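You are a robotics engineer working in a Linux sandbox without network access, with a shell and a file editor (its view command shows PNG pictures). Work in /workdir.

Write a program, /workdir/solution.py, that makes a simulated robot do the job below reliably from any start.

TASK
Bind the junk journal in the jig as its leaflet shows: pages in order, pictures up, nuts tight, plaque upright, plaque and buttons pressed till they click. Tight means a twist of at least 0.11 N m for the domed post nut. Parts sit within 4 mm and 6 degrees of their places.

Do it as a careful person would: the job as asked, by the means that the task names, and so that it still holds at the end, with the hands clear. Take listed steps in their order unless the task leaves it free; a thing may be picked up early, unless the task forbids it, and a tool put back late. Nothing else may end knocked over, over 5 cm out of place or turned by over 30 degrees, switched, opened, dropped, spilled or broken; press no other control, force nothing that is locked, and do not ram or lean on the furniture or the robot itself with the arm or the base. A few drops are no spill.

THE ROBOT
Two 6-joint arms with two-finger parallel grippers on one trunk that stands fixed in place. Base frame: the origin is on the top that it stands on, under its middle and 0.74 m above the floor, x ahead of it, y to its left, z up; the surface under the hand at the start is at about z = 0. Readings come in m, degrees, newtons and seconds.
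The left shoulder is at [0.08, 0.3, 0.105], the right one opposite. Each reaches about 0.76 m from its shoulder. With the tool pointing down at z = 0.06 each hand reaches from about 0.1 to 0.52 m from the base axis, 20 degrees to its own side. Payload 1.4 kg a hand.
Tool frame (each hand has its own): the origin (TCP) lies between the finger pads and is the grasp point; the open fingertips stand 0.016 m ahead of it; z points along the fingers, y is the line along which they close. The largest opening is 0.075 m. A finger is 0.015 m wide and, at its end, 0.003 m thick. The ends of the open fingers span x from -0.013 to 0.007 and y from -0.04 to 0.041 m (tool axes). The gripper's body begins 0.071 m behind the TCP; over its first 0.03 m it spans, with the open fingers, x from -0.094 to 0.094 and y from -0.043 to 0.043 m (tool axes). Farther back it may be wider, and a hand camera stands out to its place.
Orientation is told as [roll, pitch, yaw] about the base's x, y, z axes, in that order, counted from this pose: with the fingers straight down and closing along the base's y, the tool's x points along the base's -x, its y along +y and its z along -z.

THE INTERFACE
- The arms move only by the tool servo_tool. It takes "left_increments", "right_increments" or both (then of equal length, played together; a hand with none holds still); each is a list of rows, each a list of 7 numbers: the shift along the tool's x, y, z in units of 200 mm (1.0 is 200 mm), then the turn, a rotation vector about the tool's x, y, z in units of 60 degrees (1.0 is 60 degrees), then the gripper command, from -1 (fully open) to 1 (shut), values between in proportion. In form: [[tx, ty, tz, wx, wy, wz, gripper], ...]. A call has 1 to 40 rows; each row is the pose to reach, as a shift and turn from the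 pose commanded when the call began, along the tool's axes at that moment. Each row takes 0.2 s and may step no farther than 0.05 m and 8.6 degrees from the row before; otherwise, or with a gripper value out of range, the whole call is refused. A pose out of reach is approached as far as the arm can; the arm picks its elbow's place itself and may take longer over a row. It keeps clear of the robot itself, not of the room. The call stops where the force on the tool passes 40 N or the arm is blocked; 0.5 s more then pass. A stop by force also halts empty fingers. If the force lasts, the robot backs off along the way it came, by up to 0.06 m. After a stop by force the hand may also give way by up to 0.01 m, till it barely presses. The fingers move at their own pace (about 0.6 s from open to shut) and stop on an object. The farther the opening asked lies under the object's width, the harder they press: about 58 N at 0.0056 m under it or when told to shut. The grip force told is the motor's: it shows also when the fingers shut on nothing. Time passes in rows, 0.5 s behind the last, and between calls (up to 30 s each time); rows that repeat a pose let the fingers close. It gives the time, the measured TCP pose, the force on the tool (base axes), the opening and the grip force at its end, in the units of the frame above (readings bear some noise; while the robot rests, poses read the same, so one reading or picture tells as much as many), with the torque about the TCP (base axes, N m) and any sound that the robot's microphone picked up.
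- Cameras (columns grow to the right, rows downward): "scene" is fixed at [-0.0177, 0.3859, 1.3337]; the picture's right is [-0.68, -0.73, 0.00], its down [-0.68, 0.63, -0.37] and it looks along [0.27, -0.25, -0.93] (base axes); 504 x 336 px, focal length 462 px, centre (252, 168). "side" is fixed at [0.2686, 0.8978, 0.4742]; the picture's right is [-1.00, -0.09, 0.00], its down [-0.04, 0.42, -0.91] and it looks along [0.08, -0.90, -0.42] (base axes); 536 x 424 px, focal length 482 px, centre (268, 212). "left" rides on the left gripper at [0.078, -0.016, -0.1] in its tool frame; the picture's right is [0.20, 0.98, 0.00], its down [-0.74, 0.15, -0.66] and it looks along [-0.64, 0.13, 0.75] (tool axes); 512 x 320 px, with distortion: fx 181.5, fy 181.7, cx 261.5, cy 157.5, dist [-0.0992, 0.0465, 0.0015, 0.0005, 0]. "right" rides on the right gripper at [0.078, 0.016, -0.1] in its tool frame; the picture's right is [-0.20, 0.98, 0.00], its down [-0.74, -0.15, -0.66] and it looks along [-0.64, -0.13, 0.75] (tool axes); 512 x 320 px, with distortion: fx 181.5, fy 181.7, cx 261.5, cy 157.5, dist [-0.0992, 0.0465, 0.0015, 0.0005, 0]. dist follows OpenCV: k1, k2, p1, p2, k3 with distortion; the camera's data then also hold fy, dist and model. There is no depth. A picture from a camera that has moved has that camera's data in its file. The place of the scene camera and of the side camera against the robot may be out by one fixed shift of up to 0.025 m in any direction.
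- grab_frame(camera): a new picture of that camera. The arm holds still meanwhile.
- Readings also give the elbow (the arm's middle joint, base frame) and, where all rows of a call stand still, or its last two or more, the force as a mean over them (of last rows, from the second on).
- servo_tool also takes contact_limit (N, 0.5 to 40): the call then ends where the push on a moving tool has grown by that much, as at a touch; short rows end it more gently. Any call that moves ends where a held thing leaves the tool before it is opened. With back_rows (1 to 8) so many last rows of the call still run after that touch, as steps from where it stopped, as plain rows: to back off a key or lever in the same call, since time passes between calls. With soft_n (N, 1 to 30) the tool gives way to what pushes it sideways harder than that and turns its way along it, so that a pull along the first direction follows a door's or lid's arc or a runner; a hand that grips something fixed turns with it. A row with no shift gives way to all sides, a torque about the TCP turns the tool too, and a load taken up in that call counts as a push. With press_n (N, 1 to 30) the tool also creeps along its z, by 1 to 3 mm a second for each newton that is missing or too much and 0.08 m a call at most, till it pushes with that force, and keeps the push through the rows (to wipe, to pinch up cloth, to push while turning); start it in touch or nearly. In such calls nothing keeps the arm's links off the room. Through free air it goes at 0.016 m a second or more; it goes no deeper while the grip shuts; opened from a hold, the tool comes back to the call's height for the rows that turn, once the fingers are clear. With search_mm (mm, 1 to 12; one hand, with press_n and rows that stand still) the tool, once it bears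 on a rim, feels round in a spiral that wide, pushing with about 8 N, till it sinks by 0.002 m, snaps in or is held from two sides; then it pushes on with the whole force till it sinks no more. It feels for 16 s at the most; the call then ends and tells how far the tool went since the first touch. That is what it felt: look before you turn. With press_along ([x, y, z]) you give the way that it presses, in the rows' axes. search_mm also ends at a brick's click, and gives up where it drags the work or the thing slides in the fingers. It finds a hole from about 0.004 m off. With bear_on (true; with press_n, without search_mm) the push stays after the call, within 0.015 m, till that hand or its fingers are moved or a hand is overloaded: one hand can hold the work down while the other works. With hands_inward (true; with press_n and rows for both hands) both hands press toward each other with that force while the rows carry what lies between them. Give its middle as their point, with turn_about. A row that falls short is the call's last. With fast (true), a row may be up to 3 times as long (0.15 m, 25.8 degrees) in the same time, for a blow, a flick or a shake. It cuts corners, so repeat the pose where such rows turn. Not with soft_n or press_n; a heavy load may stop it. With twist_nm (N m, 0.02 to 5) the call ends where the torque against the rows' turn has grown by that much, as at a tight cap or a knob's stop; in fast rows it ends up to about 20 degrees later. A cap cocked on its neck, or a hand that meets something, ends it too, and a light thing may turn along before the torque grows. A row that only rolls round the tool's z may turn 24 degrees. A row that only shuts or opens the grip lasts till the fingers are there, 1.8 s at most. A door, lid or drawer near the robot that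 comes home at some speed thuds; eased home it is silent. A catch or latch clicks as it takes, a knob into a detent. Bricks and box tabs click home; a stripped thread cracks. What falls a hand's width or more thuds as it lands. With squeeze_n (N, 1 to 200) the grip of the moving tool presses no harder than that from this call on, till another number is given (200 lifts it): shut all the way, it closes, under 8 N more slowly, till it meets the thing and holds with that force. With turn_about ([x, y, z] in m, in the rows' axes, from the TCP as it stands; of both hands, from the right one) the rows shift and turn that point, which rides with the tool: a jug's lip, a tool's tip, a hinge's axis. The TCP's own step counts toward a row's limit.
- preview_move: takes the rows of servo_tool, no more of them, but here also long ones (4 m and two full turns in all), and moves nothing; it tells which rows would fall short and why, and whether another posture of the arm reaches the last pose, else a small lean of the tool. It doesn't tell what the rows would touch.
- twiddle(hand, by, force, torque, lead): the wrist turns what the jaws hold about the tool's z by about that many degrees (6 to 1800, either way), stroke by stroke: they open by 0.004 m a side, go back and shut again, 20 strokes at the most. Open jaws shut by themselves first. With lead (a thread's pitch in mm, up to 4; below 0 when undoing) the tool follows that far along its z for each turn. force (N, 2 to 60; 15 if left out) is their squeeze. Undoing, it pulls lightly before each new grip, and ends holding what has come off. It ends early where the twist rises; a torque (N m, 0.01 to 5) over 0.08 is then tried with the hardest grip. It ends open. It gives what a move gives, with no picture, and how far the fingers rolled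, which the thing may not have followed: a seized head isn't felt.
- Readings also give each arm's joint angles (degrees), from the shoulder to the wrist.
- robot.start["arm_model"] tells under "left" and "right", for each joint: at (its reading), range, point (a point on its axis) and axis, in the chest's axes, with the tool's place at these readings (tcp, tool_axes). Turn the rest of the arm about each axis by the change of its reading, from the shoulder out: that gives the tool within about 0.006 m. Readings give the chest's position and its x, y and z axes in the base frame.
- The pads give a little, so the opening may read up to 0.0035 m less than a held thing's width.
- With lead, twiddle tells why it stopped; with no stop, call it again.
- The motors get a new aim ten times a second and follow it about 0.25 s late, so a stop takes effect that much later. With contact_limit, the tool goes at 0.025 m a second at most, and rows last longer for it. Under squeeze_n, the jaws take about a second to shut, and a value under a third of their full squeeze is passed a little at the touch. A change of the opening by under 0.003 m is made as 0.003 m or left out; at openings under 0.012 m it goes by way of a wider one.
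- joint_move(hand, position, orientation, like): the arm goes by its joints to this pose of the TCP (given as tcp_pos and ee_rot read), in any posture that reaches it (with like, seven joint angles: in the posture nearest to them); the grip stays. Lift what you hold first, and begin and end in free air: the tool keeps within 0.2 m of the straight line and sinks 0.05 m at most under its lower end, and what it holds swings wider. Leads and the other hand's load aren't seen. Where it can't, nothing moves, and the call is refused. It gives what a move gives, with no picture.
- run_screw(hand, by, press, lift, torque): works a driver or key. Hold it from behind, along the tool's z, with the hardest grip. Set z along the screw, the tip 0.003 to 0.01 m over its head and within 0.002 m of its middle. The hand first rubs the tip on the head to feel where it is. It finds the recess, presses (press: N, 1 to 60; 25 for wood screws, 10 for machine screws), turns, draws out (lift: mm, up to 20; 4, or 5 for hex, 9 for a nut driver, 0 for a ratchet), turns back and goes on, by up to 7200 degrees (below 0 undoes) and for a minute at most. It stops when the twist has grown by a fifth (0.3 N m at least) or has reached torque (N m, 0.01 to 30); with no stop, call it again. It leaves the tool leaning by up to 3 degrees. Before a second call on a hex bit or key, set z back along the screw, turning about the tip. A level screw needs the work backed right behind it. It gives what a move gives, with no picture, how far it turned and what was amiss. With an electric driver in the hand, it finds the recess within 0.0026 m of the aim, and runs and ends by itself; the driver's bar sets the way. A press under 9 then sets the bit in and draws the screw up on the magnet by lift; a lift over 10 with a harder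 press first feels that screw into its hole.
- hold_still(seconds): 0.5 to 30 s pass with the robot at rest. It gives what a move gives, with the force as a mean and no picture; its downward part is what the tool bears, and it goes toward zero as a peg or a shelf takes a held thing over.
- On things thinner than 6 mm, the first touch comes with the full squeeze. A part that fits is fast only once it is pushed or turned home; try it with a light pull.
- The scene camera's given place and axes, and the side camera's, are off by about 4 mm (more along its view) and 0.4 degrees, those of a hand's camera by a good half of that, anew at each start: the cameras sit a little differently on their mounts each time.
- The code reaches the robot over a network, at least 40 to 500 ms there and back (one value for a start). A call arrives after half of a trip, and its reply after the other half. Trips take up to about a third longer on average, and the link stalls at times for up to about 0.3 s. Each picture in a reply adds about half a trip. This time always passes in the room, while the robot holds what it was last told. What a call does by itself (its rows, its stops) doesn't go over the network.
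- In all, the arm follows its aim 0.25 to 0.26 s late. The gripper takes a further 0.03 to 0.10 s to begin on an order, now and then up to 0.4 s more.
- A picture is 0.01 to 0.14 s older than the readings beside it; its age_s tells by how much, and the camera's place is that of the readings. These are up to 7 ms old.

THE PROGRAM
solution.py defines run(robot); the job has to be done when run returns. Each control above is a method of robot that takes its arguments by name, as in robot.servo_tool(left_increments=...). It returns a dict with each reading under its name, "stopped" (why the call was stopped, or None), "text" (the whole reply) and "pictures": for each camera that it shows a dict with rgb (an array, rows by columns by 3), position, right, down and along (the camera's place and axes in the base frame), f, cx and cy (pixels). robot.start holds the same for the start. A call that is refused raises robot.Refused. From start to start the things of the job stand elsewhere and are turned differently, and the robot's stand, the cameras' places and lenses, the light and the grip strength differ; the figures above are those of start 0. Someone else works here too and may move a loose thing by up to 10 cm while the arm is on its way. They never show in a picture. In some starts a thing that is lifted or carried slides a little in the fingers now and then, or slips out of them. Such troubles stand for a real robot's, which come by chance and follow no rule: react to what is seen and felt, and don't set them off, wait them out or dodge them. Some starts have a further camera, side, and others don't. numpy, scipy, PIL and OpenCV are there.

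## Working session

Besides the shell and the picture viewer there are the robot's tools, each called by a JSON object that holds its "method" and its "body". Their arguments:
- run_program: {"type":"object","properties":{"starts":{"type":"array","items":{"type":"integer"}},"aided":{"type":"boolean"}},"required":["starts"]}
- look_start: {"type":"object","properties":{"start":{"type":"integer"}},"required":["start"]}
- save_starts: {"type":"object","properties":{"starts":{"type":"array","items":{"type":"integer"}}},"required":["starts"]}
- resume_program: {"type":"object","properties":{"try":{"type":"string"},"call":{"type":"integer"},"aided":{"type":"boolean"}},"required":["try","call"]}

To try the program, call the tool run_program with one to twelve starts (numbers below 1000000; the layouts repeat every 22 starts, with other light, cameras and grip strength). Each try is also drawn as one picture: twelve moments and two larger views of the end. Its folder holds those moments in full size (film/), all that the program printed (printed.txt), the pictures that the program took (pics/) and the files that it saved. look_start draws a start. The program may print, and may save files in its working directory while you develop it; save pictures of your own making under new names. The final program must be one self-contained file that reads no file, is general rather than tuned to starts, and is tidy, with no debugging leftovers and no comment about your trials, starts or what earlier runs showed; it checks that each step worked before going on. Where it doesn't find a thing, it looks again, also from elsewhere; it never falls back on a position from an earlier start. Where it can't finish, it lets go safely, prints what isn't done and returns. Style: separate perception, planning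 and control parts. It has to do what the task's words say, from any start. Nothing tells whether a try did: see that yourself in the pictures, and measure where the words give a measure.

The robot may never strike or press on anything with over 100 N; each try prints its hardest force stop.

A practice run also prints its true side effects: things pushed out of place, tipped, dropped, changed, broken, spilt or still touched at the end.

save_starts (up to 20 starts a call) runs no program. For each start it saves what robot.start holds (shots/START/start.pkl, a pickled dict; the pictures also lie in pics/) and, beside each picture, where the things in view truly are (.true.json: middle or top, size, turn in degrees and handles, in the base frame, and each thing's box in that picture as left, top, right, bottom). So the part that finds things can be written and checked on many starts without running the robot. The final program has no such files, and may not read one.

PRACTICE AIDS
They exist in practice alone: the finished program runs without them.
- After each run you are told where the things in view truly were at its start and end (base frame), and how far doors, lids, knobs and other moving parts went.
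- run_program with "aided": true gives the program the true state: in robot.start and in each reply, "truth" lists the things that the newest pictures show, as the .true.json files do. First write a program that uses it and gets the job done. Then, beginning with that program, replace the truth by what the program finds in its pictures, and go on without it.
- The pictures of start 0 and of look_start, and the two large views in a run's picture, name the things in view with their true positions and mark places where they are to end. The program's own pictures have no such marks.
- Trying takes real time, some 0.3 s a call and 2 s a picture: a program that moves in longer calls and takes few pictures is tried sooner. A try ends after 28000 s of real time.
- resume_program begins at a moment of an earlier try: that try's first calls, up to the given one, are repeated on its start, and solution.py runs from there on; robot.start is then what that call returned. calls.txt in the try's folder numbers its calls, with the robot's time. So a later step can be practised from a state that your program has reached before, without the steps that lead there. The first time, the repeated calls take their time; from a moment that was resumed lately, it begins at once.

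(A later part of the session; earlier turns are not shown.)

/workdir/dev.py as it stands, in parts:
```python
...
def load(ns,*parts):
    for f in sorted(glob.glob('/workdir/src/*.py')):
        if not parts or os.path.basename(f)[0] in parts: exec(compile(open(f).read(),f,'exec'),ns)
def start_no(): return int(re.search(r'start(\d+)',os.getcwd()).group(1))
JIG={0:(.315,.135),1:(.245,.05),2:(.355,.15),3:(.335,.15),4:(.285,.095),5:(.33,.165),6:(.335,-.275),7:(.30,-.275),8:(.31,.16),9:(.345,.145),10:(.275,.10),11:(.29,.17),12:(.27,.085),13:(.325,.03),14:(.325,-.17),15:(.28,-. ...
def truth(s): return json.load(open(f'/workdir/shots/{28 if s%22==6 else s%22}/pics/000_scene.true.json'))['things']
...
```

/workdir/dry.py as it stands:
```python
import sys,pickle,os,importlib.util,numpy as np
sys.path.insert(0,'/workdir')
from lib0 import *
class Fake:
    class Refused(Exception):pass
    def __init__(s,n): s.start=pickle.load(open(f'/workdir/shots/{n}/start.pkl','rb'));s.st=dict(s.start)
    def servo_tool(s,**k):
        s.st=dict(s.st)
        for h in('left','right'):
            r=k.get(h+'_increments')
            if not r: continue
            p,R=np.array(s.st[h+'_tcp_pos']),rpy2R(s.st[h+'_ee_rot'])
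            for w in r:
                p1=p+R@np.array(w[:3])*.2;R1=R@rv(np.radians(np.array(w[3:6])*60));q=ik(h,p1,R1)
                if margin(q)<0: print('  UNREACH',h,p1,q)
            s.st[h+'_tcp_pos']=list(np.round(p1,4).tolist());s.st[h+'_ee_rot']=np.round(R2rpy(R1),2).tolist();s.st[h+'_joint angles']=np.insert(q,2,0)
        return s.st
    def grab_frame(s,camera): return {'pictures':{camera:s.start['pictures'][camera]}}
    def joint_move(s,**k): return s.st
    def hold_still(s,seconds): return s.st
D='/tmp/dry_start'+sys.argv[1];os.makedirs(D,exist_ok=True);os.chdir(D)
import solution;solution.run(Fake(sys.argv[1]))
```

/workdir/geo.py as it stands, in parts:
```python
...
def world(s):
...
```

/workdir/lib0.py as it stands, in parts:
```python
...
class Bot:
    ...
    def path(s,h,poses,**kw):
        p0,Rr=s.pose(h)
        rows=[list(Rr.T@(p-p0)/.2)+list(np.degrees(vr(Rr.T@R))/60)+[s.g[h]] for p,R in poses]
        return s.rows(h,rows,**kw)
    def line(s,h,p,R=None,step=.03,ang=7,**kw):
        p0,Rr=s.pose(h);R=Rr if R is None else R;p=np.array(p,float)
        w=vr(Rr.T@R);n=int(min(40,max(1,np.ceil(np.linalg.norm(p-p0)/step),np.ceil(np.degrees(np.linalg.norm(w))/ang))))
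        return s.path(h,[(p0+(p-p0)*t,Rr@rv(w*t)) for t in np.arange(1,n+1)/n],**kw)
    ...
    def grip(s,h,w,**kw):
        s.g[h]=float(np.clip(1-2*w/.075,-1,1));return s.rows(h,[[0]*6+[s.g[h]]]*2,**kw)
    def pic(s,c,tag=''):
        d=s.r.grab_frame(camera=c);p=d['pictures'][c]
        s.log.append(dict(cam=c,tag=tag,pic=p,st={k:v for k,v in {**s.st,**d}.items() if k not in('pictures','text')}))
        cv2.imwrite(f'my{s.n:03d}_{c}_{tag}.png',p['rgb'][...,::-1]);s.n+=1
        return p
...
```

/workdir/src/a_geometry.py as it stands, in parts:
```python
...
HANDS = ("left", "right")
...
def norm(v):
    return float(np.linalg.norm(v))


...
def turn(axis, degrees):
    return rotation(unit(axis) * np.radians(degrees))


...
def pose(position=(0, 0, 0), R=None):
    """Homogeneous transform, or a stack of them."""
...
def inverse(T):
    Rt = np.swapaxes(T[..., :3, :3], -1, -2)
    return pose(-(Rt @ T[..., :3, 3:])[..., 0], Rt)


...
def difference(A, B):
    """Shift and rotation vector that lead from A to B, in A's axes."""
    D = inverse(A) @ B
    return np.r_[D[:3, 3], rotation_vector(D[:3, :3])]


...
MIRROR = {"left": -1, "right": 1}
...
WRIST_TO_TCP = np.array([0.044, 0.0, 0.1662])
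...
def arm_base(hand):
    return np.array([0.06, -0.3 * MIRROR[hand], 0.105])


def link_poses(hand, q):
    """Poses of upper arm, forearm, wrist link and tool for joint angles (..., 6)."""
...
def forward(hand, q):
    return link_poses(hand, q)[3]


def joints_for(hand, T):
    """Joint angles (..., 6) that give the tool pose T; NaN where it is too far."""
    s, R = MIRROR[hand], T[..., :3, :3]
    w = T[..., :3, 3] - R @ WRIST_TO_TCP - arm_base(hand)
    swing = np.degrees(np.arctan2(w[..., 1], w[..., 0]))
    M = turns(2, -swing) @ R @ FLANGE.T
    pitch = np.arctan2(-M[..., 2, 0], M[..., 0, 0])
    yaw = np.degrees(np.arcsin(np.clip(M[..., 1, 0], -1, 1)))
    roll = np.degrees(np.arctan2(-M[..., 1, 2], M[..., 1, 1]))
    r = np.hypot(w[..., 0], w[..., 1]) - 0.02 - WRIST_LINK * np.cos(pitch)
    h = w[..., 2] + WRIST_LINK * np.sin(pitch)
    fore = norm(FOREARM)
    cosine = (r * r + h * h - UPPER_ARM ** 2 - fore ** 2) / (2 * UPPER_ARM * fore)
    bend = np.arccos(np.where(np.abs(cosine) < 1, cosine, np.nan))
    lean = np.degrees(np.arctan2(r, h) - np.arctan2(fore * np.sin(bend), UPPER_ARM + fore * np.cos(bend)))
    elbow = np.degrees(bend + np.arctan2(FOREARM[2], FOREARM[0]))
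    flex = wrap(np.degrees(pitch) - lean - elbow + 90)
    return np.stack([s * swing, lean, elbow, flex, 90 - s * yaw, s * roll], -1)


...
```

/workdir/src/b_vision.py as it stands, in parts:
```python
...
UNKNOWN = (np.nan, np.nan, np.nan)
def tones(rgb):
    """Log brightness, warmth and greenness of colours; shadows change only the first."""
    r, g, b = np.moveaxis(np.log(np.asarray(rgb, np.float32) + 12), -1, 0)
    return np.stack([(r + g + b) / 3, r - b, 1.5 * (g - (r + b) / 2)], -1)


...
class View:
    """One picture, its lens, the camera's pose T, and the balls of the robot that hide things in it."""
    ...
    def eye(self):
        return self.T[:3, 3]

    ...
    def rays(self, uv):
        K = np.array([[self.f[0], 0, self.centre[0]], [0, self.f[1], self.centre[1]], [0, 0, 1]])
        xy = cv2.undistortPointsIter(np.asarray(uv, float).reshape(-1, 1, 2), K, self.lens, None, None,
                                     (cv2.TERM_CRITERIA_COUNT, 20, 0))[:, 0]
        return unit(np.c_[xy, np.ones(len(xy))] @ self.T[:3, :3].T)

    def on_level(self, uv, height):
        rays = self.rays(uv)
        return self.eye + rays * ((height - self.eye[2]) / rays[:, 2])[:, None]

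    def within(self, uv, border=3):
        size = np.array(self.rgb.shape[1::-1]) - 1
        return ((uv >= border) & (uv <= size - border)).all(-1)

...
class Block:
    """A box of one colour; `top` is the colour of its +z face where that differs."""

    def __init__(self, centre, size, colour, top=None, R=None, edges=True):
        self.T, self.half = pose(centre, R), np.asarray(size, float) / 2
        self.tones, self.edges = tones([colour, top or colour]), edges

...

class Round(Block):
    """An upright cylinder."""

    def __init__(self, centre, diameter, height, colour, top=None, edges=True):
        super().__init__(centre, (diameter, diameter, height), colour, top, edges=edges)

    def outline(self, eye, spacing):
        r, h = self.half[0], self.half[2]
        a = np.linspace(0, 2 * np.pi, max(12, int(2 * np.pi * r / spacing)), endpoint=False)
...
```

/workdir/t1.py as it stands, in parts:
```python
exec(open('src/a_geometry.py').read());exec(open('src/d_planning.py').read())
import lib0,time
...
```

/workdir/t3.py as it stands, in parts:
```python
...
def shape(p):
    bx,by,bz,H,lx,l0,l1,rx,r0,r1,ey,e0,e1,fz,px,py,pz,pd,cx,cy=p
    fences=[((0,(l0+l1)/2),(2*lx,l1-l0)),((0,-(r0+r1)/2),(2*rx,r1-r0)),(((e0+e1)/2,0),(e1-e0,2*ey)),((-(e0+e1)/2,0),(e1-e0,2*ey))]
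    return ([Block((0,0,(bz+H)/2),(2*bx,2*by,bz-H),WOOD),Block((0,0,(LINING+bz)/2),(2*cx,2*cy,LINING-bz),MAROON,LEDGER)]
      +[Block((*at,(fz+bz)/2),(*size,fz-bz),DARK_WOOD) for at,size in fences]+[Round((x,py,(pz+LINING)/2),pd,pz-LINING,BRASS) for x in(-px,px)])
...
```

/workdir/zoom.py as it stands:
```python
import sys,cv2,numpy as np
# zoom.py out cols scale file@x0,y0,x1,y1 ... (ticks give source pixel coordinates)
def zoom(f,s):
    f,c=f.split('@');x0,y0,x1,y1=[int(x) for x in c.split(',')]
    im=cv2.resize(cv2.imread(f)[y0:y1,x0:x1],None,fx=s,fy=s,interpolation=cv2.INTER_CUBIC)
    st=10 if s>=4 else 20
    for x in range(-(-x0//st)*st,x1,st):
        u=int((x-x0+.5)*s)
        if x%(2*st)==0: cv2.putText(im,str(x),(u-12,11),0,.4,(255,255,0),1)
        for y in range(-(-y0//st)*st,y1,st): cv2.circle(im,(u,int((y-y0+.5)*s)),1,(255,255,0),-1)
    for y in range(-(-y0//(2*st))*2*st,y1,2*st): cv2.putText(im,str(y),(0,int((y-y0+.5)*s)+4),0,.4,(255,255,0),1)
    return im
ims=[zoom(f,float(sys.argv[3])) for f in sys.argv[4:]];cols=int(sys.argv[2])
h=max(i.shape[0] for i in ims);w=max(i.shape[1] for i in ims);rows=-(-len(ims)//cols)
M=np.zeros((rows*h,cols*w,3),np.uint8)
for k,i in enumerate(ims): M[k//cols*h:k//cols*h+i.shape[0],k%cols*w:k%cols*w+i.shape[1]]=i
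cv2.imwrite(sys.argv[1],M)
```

View /workdir/v/a.png

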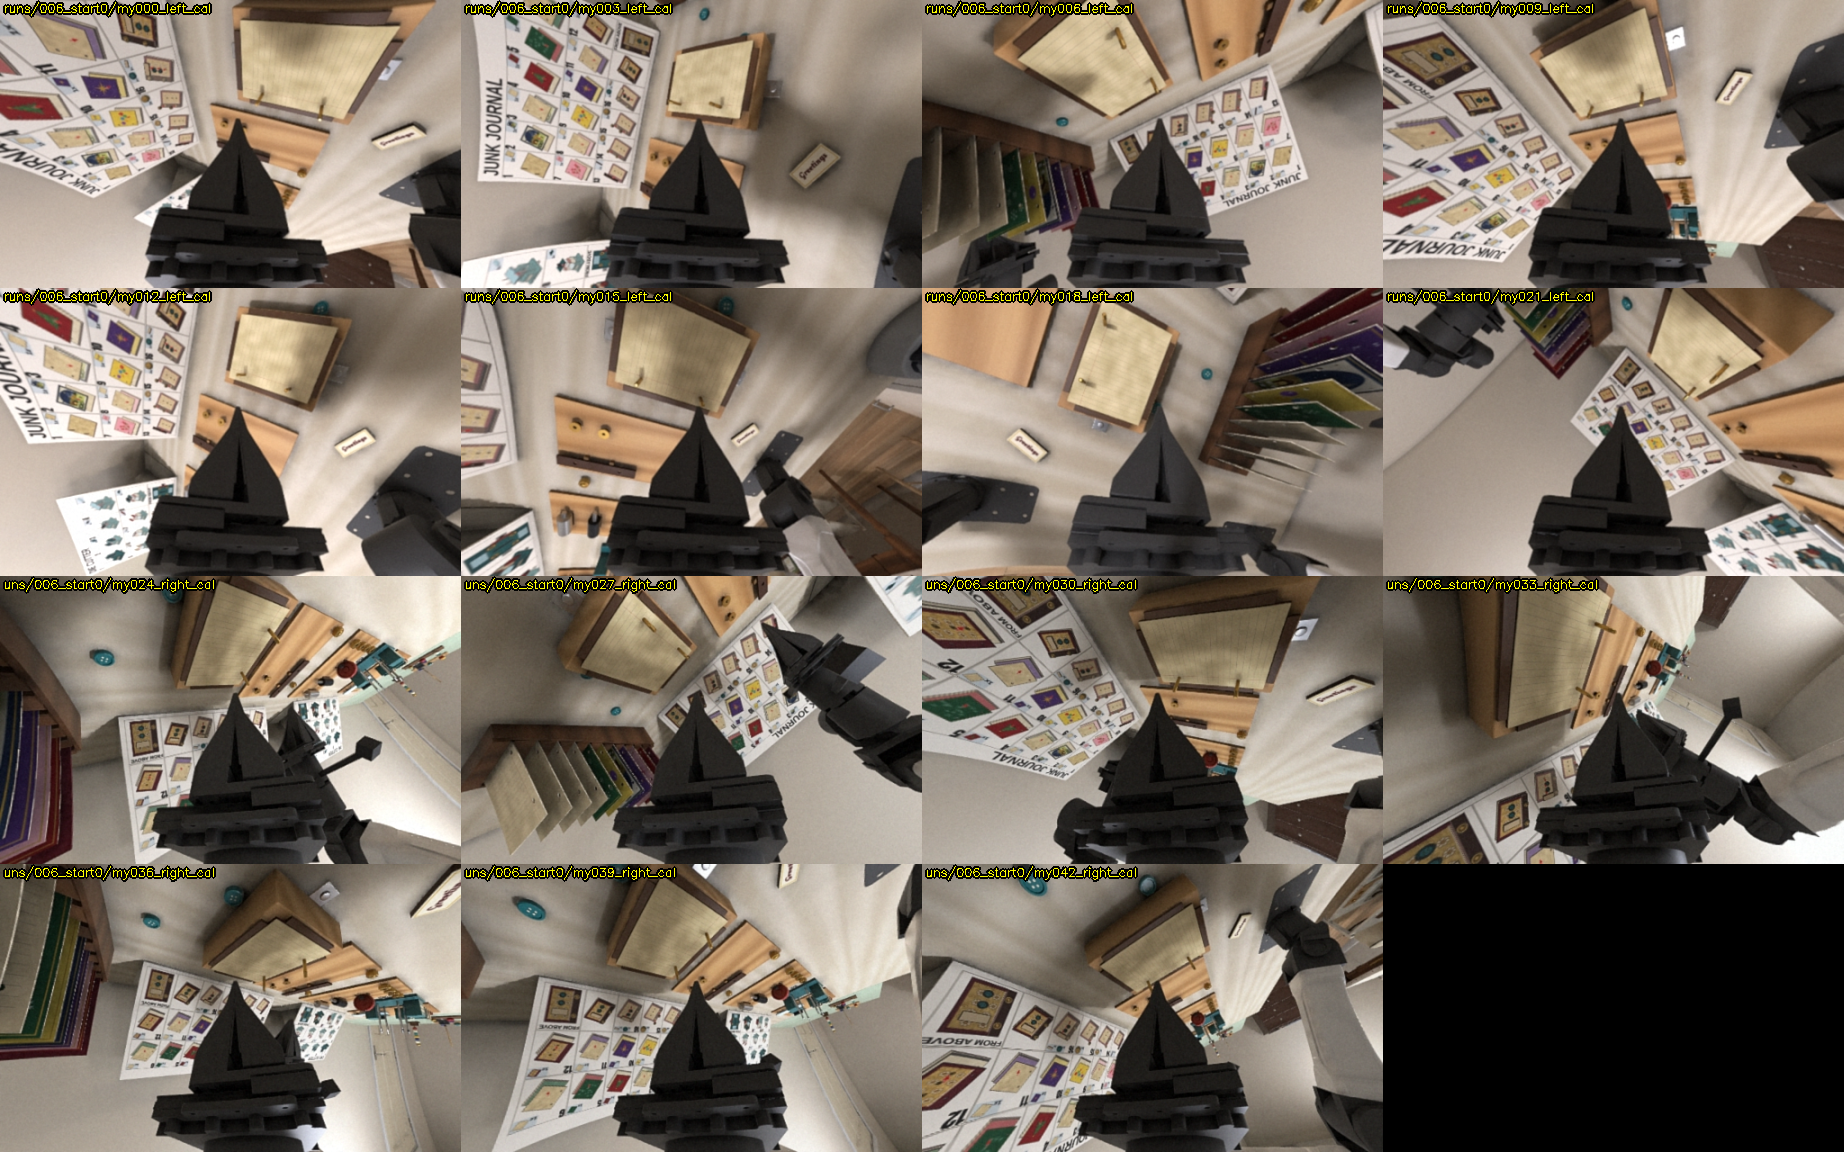

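```bash
cd /workdir && python -c "
import dev
for t in dev.truth(0): print(t)
" | cut -c1-260; cat runs/006_start0/calls.txt | head -5 | cut -c1-300; python zoom.py v/a.png 2 4 runs/006_start0/my018_left_cal.png@100,0,330,170 runs/006_start0/my033_right_cal.png@80,0,310,190 runs/006_start0/my000_left_cal.png@240,0,470,170 runs/006_start0/my030_right_cal.png@200,0,430,170
```

```text
{'name': 'blue card page', 'centre': [0.396, -0.116, 0.098], 'size': [0.096, 0.136, 0.001], 'yaw': -90.0, 'tilt': 84, 'foot_top_z': [0.03, 0.165], 'box': [272, 99, 297, 141]}
{'name': 'ledger page', 'centre': [0.243, -0.117, 0.074], 'size': [0.096, 0.136, 0.001], 'yaw': -90.0, 'tilt': 84, 'foot_top_z': [0.006, 0.141], 'box': [308, 138, 334, 178]}
{'name': 'red card page', 'centre': [0.472, -0.116, 0.11], 'size': [0.096, 0.136, 0.001], 'yaw': -90.0, 'tilt': 84, 'foot_top_z': [0.042, 0.177], 'box': [254, 81, 279, 122]}
{'name': 'green card page', 'centre': [0.345, -0.116, 0.09], 'size': [0.096, 0.136, 0.001], 'yaw': -90.0, 'tilt': 84, 'foot_top_z': [0.022, 0.157], 'box': [285, 112, 309, 153]}
{'name': 'ledger page', 'centre': [0.268, -0.117, 0.078], 'size': [0.096, 0.136, 0.001], 'yaw': -90.0, 'tilt': 84, 'foot_top_z': [0.01, 0.145], 'box': [302, 132, 328, 172]}
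{'name': 'pink card page', 'centre': [0.447, -0.116, 0.106], 'size': [0.096, 0.136, 0.001], 'yaw': -90.0, 'tilt': 84, 'foot_top_z': [0.038, 0.173], 'box': [260, 87, 285, 129]}
{'name': 'ledger page', 'centre': [0.294, -0.117, 0.082], 'size': [0.096, 0.136, 0.001], 'yaw': -90.0, 'tilt': 84, 'foot_top_z': [0.014, 0.149], 'box': [297, 126, 321, 165]}
{'name': 'yellow card page', 'centre': [0.37, -0.116, 0.094], 'size': [0.096, 0.136, 0.001], 'yaw': -90.0, 'tilt': 84, 'foot_top_z': [0.026, 0.161], 'box': [279, 106, 303, 147]}
{'name': 'purple card page', 'centre': [0.421, -0.116, 0.102], 'size': [0.096, 0.136, 0.001], 'yaw': -90.0, 'tilt': 84, 'foot_top_z': [0.034, 0.169], 'box': [266, 93, 291, 135]}
{'name': 'ledger page', 'centre': [0.319, -0.117, 0.086], 'size': [0.096, 0.136, 0.001], 'yaw': -90.0, 'tilt': 84, 'foot_top_z': [0.018, 0.153], 'box': [291, 119, 315, 159]}
{'name': 'front cover', 'centre': [0.496, -0.115, 0.117], 'size': [0.102, 0.142, 0.007], 'yaw': -90.0, 'tilt': 84, 'foot_top_z': [0.046, 0.188], 'box': [247, 72, 274, 118]}
{'name': 'spine strip', 'centre': [0.41, 0.375, 0.018], 'size': [0.022, 0.142, 0.004], 'yaw': -90.0, 'tilt': 0, 'foot_top_z': [0.016, 0.02], 'box': [139, 214, 175, 254]}
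{'name': 'brass washer', 'centre': [0.45, 0.295, 0.018], 'size': [0.018, 0.018, 0.002], 'yaw': 90.0, 'tilt': 0, 'foot_top_z': [0.017, 0.019]}
{'name': 'brass washer', 'centre': [0.405, 0.295, 0.018], 'size': [0.018, 0.018, 0.002], 'yaw': 90.0, 'tilt': 0, 'foot_top_z': [0.017, 0.019]}
{'name': 'domed post nut', 'centre': [0.438, 0.44, 0.009], 'size': [0.02, 0.019, 0.017], 'yaw': 126.0, 'tilt': 0, 'foot_top_z': [0.0, 0.017], 'box': [130, 238, 138, 246]}
{'name': 'snap button', 'centre': [0.284, 0.063, 0.004], 'size': [0.021, 0.021, 0.008], 'yaw': -160.0, 'tilt': 0, 'foot_top_z': [0.0, 0.008], 'box': [262, 193, 269, 200]}
1 0.9 s joint_move
2 2.5 s servo_tool
3 3.4 s joint_move
4 4.9 s servo_tool
5 8.1 s servo_tool
```

View /workdir/v/a.png

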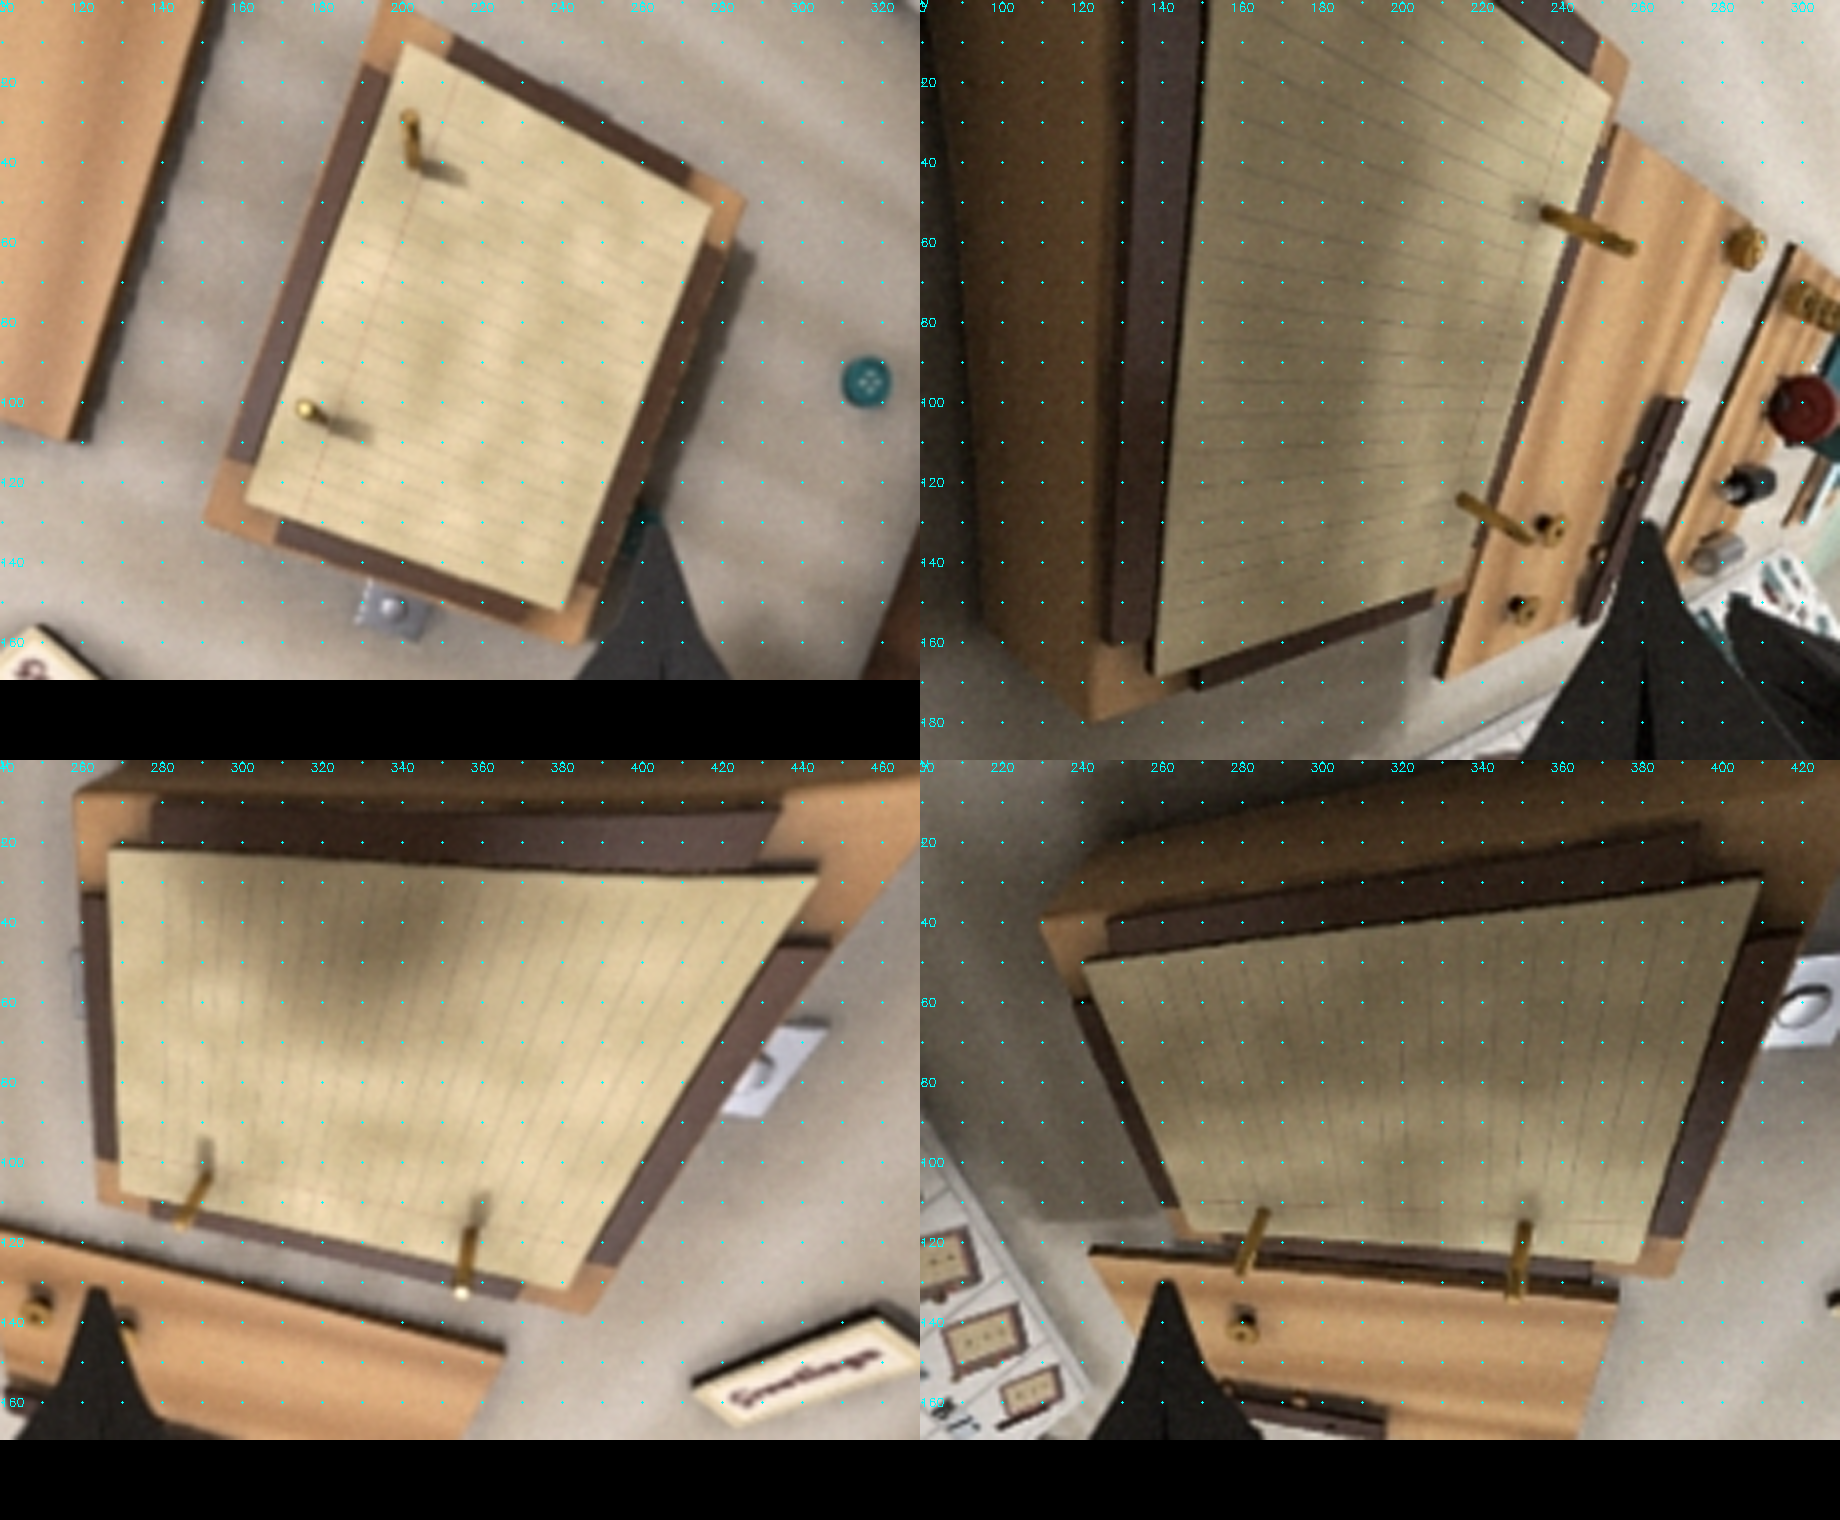

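```bash
cd /workdir && python zoom.py v/a.png 2 4 runs/006_start0/my018_left_cal.png@290,0,512,220 runs/006_start0/my027_right_cal.png@10,120,240,310 runs/006_start0/my006_left_cal.png@0,100,230,300 runs/006_start7/my003_left_cal.png@0,0,230,200; ls runs/005_start0 runs/004_start0 | tr '\n' ' '
```

```text
runs/004_start0: calls.txt film film.png log.pkl my000_left_jig.png my001_left_jig2.png my002_left_tray.png my003_left_leaf.png my004_left_leaf.png my005_left_leaf.png my006_left_leaf.png my007_left_leaf.png my008_left_leaf.png my009_right_rack.png my010_right_rack.png my011_scene_.png my012_side_.png pics printed.txt solution.py  runs/005_start0: calls.txt film film.png log.pkl my000_left_shut.png my001_left_jigtop.png my002_left_jig1.png my003_left_jig2.png my004_left_jig3.png my005_left_jig4.png my006_left_tray.png my007_right_rack0.png my008_right_rack1.png my009_left_rack2.png my010_left_rack3.png my011_scene_.png pics printed.txt solution.py 
```

View /workdir/v/a.png

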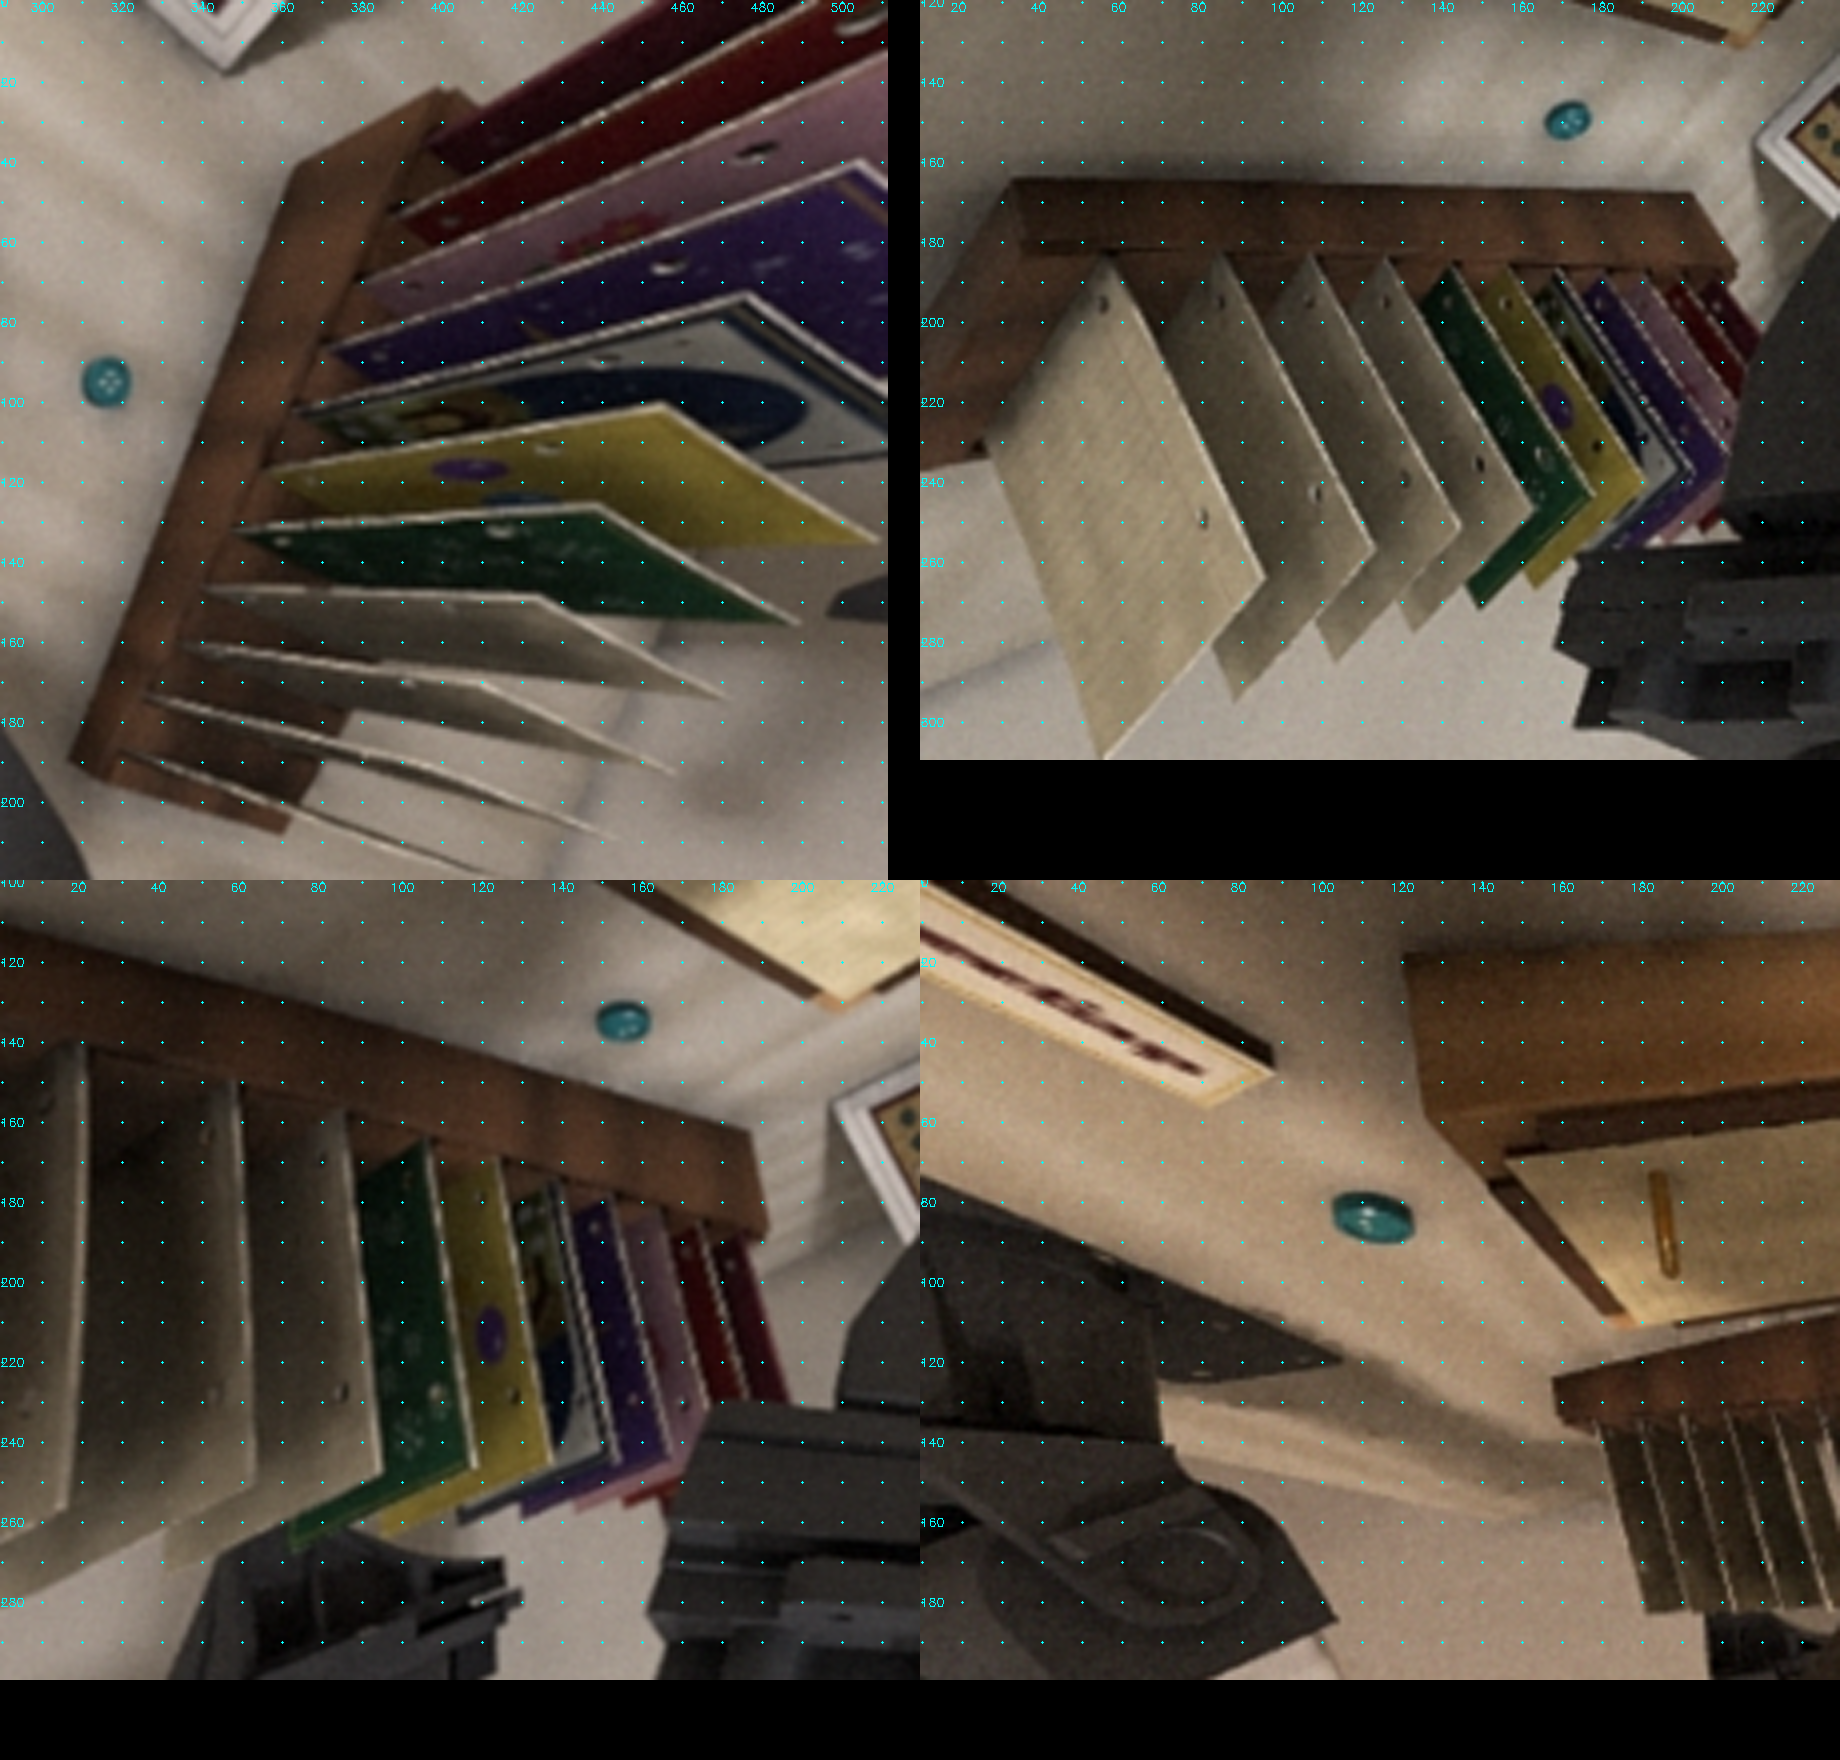

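```bash
cd /workdir
python - <<'E'
s=open('src/b_vision.py').read()
s=s.replace('''    def __init__(self, centre, size, colour, top=None, R=None, edges=True):
        self.T, self.half = pose(centre, R), np.asarray(size, float) / 2
''','''    rim = False

    def __init__(self, centre, size, colour, top=None, R=None, edges=True):
        self.T, self.half = pose(centre, R), np.asarray(size, float) / 2
''')
s=s.replace('''class Round(Block):''','''class Card(Block):
    """A thin sheet whose cut edge is a light line."""

    rim = True

    def outline(self, eye, spacing):
        points, tangents = [], []
        for a in (0, 1):
            count = int(2 * self.half[a] / spacing) + 1
            for side in (-1, 1):
                p = np.zeros((count, 3))
                p[:, a] = ((np.arange(count) + 0.5) / count * 2 - 1) * self.half[a]
                p[:, 1 - a] = side * self.half[1 - a]
                p[:, 2] = 0 if side * eye[1 - a] > self.half[1 - a] else np.sign(eye[2]) * self.half[2]
                points.append(p)
                tangents.append(np.tile(np.eye(3)[a], (count, 1)))
        return points, tangents


class Wedge(Block):
    """A box whose top rises along x by `slope`; `size` gives its height in the middle."""

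    def __init__(self, centre, size, slope, colour):
        super().__init__(centre, size, colour)
        self.slope = slope

    def outline(self, eye, spacing):
        points, tangents = super().outline(eye - Z * self.slope * eye[0], spacing)
        for p, t in zip(points, tangents):
            share = (p[:, 2] / self.half[2] + 1) / 2
            p[:, 2] += share * self.slope * p[:, 0]
            t[:, 2] += share * self.slope * t[:, 0]
        return points, tangents

    def hit(self, eye, rays):
        shear = np.eye(3) - self.slope * np.outer(Z, X)
        entry, top = super().hit(shear @ eye, rays @ shear.T)
        level = Block((0, 0, 0), self.half * [2, 2, 0] + 1e-6, UNKNOWN)
        above = eye[2] + np.where(np.isfinite(entry), entry, 0) * rays[:, 2] > -self.half[2]
        return np.where(above, entry, np.inf), top


class Round(Block):''')
open('src/b_vision.py','w').write(s)
E
cat > t6.py <<'E'
import dev,pickle;dev.load(globals())
out=pickle.load(open('/tmp/poses.pkl','rb'))
s=0;L=pickle.load(open(f'runs/006_start{s}/log.pkl','rb'));J=pose([*dev.JIG[s],0])
# bundle: jig-frame camera poses -> triangulate button / washers by teal blob
P=[];R=[]
for s in (0,1,7,14):
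  L=pickle.load(open(f'runs/006_start{s}/log.pkl','rb'));J=pose([*dev.JIG[s],0]);obs=[]
  for i,l in enumerate(L):
    v=View(l['pic'],inverse(J)@out[s,i][3]);m=((v.tones[...,1]<-.45)&(v.tones[...,2]>.1)).astype(np.uint8)
    n,lab,st,c=cv2.connectedComponentsWithStats(cv2.morphologyEx(m,cv2.MORPH_CLOSE,np.ones((5,5))))
    for k in range(1,n):
        p=v.on_level(c[k],.004)[0];d=norm(p-v.eye);r=.0105/d*v.f[0]
        if .45*np.pi*r*r<st[k,4]<1.6*np.pi*r*r and v.within(c[k],r+4) and norm(p)<.5: obs.append((p,v.eye,v.rays(c[k])[0]))
  pts=np.array([o[0] for o in obs])
  for rep in range(2):
    D=np.linalg.norm(pts[:,None]-pts,axis=-1)<.02;k=D.sum(1).argmax();sel=[o for o,d in zip(obs,D[k]) if d]
    A=sum(np.eye(3)-np.outer(o[2],o[2]) for o in sel);b=sum((np.eye(3)-np.outer(o[2],o[2]))@o[1] for o in sel)
    print(s,len(sel),np.linalg.solve(A,b));obs=[o for o,d in zip(obs,D[k]) if not d];pts=pts[~D[k]]
    if not len(pts):break
  print('  truth',[t['centre'] for t in dev.truth(s) if 'button' in t['name']])
E
python t6.py
```

```text
0 19 [ 0.0583 -0.1466  0.0047]
0 4 [-0.0364 -0.0816  0.0082]
  truth [[0.284, 0.063, 0.004]]
1 8 [-0.1294  0.0527  0.0036]
1 7 [-0.1416 -0.0442  0.003 ]
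  truth [[0.091, 0.093, 0.004]]
7 18 [-0.1444 -0.0264  0.0035]
7 8 [-0.2075  0.1096  0.0047]
  truth [[0.177, -0.286, 0.004]]
14 3 [-0.0486 -0.1109  0.0039]
14 1 [0.0394 0.0803 0.1984]
  truth [[0.456, -0.126, 0.004]]
```

```bash
cd /workdir && python - <<'E'
import dev,pickle;dev.load(globals())
L=pickle.load(open('runs/006_start0/log.pkl','rb'))
print(L[3]['st']);print({k:v for k,v in L[3]['pic'].items() if k!='rgb'})
E=[];M=[]
for l in L[:22]:
    st=l['st'];q=np.array(st['left_joint angles'])[[0,1,3,4,5,6]];T=pose(st['left_tcp_pos'],Rotation.from_euler('xyz',st['left_ee_rot'],degrees=True).as_matrix()@TOOL_DOWN)
    E.append(difference(forward('left',q),T));M.append(inverse(T)@View(l['pic']).told)
E=np.array(E)*[1e3,1e3,1e3,57,57,57];print(E.mean(0),E.std(0));print(np.mean(M,0),np.std(M,0))
for s in (1,7):
  st=pickle.load(open(f'shots/{s}/start.pkl','rb'));T=pose(st['left_tcp_pos'],Rotation.from_euler('xyz',st['left_ee_rot'],degrees=True).as_matrix()@TOOL_DOWN);print(inverse(T)@View(st['pictures']['left']).told, st['arm_model']['left'] if s==7 else '')
E
```

```text
{'stopped': None, 'time_s': 25.3, 'left_tcp_pos': [0.2366, 0.2146, 0.1431], 'left_ee_rot': [-52.5, 23.8, 61.7], 'left_wrist_force': [1.8, 0.0, 2.2], 'left_wrist_torque': [0.06, 0.14, 0.08], 'left_opening': 0.0, 'left_gripper_force': 44.0, 'left_joint angles': [-26.1, -47.3, 0.0, 150.9, 51.1, 38.0, 60.0], 'left_elbow': [-0.0962, 0.2229, 0.2839], 'right_tcp_pos': [0.3973, -0.2953, 0.1242], 'right_ee_rot': [0.4, 0.9, 0.0], 'right_wrist_force': [-0.2, 0.3, -0.1], 'right_wrist_torque': [0.01, 0.0, -0.01], 'right_opening': 0.0, 'right_gripper_force': 44.4, 'right_joint angles': [0.5, 25.5, 0.0, 73.5, 81.8, 89.6, 0.5], 'right_elbow': [0.194, -0.2989, 0.3431], "left joints allow a turn about the tool's z of":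 [80.0, -60.0], 'chest position': [0.0001, 0.0, 0.105], 'chest axes': [[1.0, 0.0, 0.0], [0.0, 1.0, 0.0], [0.0, 0.0, 1.0]], 'taken': ''}
{'position': array([0.1551, 0.2117, 0.2415]), 'right': array([-0.7591, -0.1585, -0.6313]), 'down': array([-0.1683,  0.9847, -0.0447]), 'along': array([ 0.6288,  0.0723, -0.7742]), 'f': 181.5, 'cx': 261.5, 'cy': 157.5, 'fy': 181.7, 'dist': array([-0.0992,  0.0465,  0.0015,  0.0005,  0.    ]), 'model': 'radial', 'age_s': 0.05}
[-0.0612 -0.0014  0.047   0.0054 -0.0091 -0.0024] [0.2197 0.2706 0.1718 0.0574 0.0452 0.0382]
[[ 0.2028 -0.7385 -0.643   0.0777]
 [ 0.9792  0.1532  0.133  -0.016 ]
 [ 0.0003 -0.6566  0.7543 -0.1005]
 [ 0.      0.      0.      1.    ]] [[0.0017 0.0007 0.001  0.0005]
 [0.0004 0.0016 0.0013 0.0006]
 [0.0011 0.0008 0.0007 0.0003]
 [0.     0.     0.     0.    ]]
[[ 0.203  -0.7384 -0.6431  0.0781]
 [ 0.9792  0.1529  0.1335 -0.0173]
 [-0.0002 -0.6568  0.7541 -0.1005]
 [ 0.      0.      0.      1.    ]] 
[[ 0.204  -0.7389 -0.6421  0.0783]
 [ 0.979   0.1536  0.1343 -0.0152]
 [-0.0006 -0.656   0.7547 -0.1003]
 [ 0.      0.      0.      1.    ]] {'at': [0.48, 24.75, 0.0, 75.38, 80.28, 89.51, 0.53], 'range': [[-148.0, 173.0], [-88.0, 118.0], [0.0, 0.0], [2.0, 175.0], [-88.0, 88.0], [2.0, 178.0], [-118.0, 118.0]], 'point': [[0.06, 0.3, -0.0409], [0.08, 0.2998, 0.0], [0.08, 0.2998, 0.0], [0.1905, 0.2989, 0.2398], [0.4423, 0.2968, 0.2557], [0.4812, 0.2964, 0.1814], [0.4415, 0.2965, 0.1464]], 'axis': [[0.0, 0.0, -1.0], [0.0084, 1.0, 0.0], [0.0, 0.0, 0.0], [0.0084, 1.0, 0.0], [0.0084, 1.0, 0.0], [0.9999, -0.0084, -0.0073], [0.0073, 0.0085, 0.9999]], 'slides': [False, False, False, False, False, False, False], 'tcp': [0.3965, 0.2953, 0.0158], 'tool_axes': [[-1.0, -0.0008, 0.0074], [-0.0008, 1.0, -0.0085], [-0.0073, -0.0085, -0.9999]]}
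```

```bash
cd /workdir && python - <<'E'
s=open('src/a_geometry.py').read()
s=s.replace('''def joints_for(hand, T):''','''def joint_axes(hand, q):
    """Direction of each joint's axis and a point on it, both (..., 6, 3)."""
    s = MIRROR[hand]
    upper, fore, wrist, tool = link_poses(hand, q)
    centre = tool[..., :3, 3] - tool[..., :3, :3] @ WRIST_TO_TCP
    level = upper[..., :3, 1]
    axes = [0 * level + s * Z, level, level, level, -s * wrist[..., :3, 2], s * tool[..., :3, 2]]
    points = [0 * level + arm_base(hand), upper[..., :3, 3], fore[..., :3, 3], wrist[..., :3, 3], centre, centre]
    return np.stack(axes, -2), np.stack(points, -2)


def jacobian(hand, q, point=None):
    """Shift of a point on the tool (m) and its turn (rad), in base axes, per degree of each joint."""
    axes, points = joint_axes(hand, q)
    point = forward(hand, q)[:3, 3] if point is None else point
    return np.radians(np.c_[np.cross(axes, point - points), axes].T)


def weight_torques(hand, q):
    """Torque (N m) that the arm's own weight puts on each joint."""
    upper, fore, wrist, tool = link_poses(hand, q)
    axes, points = joint_axes(hand, q)
    torques = np.zeros(np.shape(q))
    for T, centre, mass, joints in ((upper, (0, 0, 0.13), 1.5, 2), (fore, (0.12, 0, 0.055), 1.0, 3),
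                                    (wrist, (0.06, 0, 0.05), 0.5, 4), (tool, (-0.044, 0, -0.16), 0.4, 5),
                                    (tool, (-0.03, 0, -0.09), 0.6, 6)):
        lever = (T[..., :3, :3] @ centre + T[..., :3, 3])[..., None, :] - points
        torques[..., :joints] += (np.cross(lever, -9.81 * mass * Z) * axes).sum(-1)[..., :joints]
    return torques


def joints_for(hand, T):''')
open('src/a_geometry.py','w').write(s)
E
cat >> dev.py <<'E'
class Rec:
    """records all calls and replies"""
    def __init__(s,robot): s.r=robot;s.start=robot.start;s.Refused=robot.Refused;s.log=[('start',{},robot.start)]
    def __getattr__(s,n):
        def f(**k):
            r=getattr(s.r,n)(**k);s.log.append((n,k,r));return r
        return f
    def save(s): pickle.dump(s.log,open('rec.pkl','wb'))
E
cat > solution.py <<'E'
import sys,os;sys.path.insert(0,'/workdir')
import dev,pickle,time
dev.load(globals(),'a','d')
import lib0
from x_old import world,Bot
def run(robot):
    s=dev.start_no();robot=dev.Rec(robot);b=Bot(robot);b.W=world(s);t0=time.time();J=np.array([*dev.JIG[s%22],.12]);rng=np.random.default_rng(s)
    b.cmd={h:b.T(h) for h in HANDS};h='left'
    b.sync(h);b.grip(h,0);print(b.st['text'])
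    a=np.radians(205);z=np.array([-np.sin(a),np.cos(a),0]);x=np.array([np.cos(a),np.sin(a),0])
    T=pose(J+[0,.044,0],turn(X,8)@np.stack([x,np.cross(z,x),z],1));q0=joints_for(h,T);print(q0)
    b.go(h,q0);q=q0.copy();D=[]
    def rd(tag): D.append((tag,q.copy(),b.st))
    for n in range(70):
        q=q+rng.normal(size=6)*(.25 if n<30 else .9)-.25*(q-q0)
        b.follow(h,[forward(h,q)]);rd('move')
        if n%3==0: b.follow(h,[forward(h,q)]);rd('row')
        if n%6==0: b.st=robot.hold_still(seconds=2);rd('hold');b.pic(h,'x')
    for n in range(8):
        q=q0+rng.normal(size=6)*1.5
        b.follow(h,[forward(h,q+a*(-1)**k) for k,a in enumerate(np.linspace(1.2,0,9)) for _ in range(1+n%2)]);rd('dither');b.pic(h,'d')
    pickle.dump(D,open('steps.pkl','wb'));b.save();print(time.time()-t0,b.st['time_s'])
E
python - <<'E'
s=open('/workdir/runs/006_start0/solution.py').read()
open('/workdir/x_old.py','w').write(s[:s.index('def run(')])
E
python dry.py 0 2>&1 | tail -5
```

```text
right_elbow: [0.194, -0.2989, 0.3431]
chest position: [0.0001, 0.0, 0.105]
chest axes: [[1.0, 0.0, 0.0], [0.0, 1.0, 0.0], [0.0, 0.0, 1.0]]
[-11.7138  -4.891  157.213  -33.7491  15.2913  58.8869]
0.19089102745056152 0.0
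```

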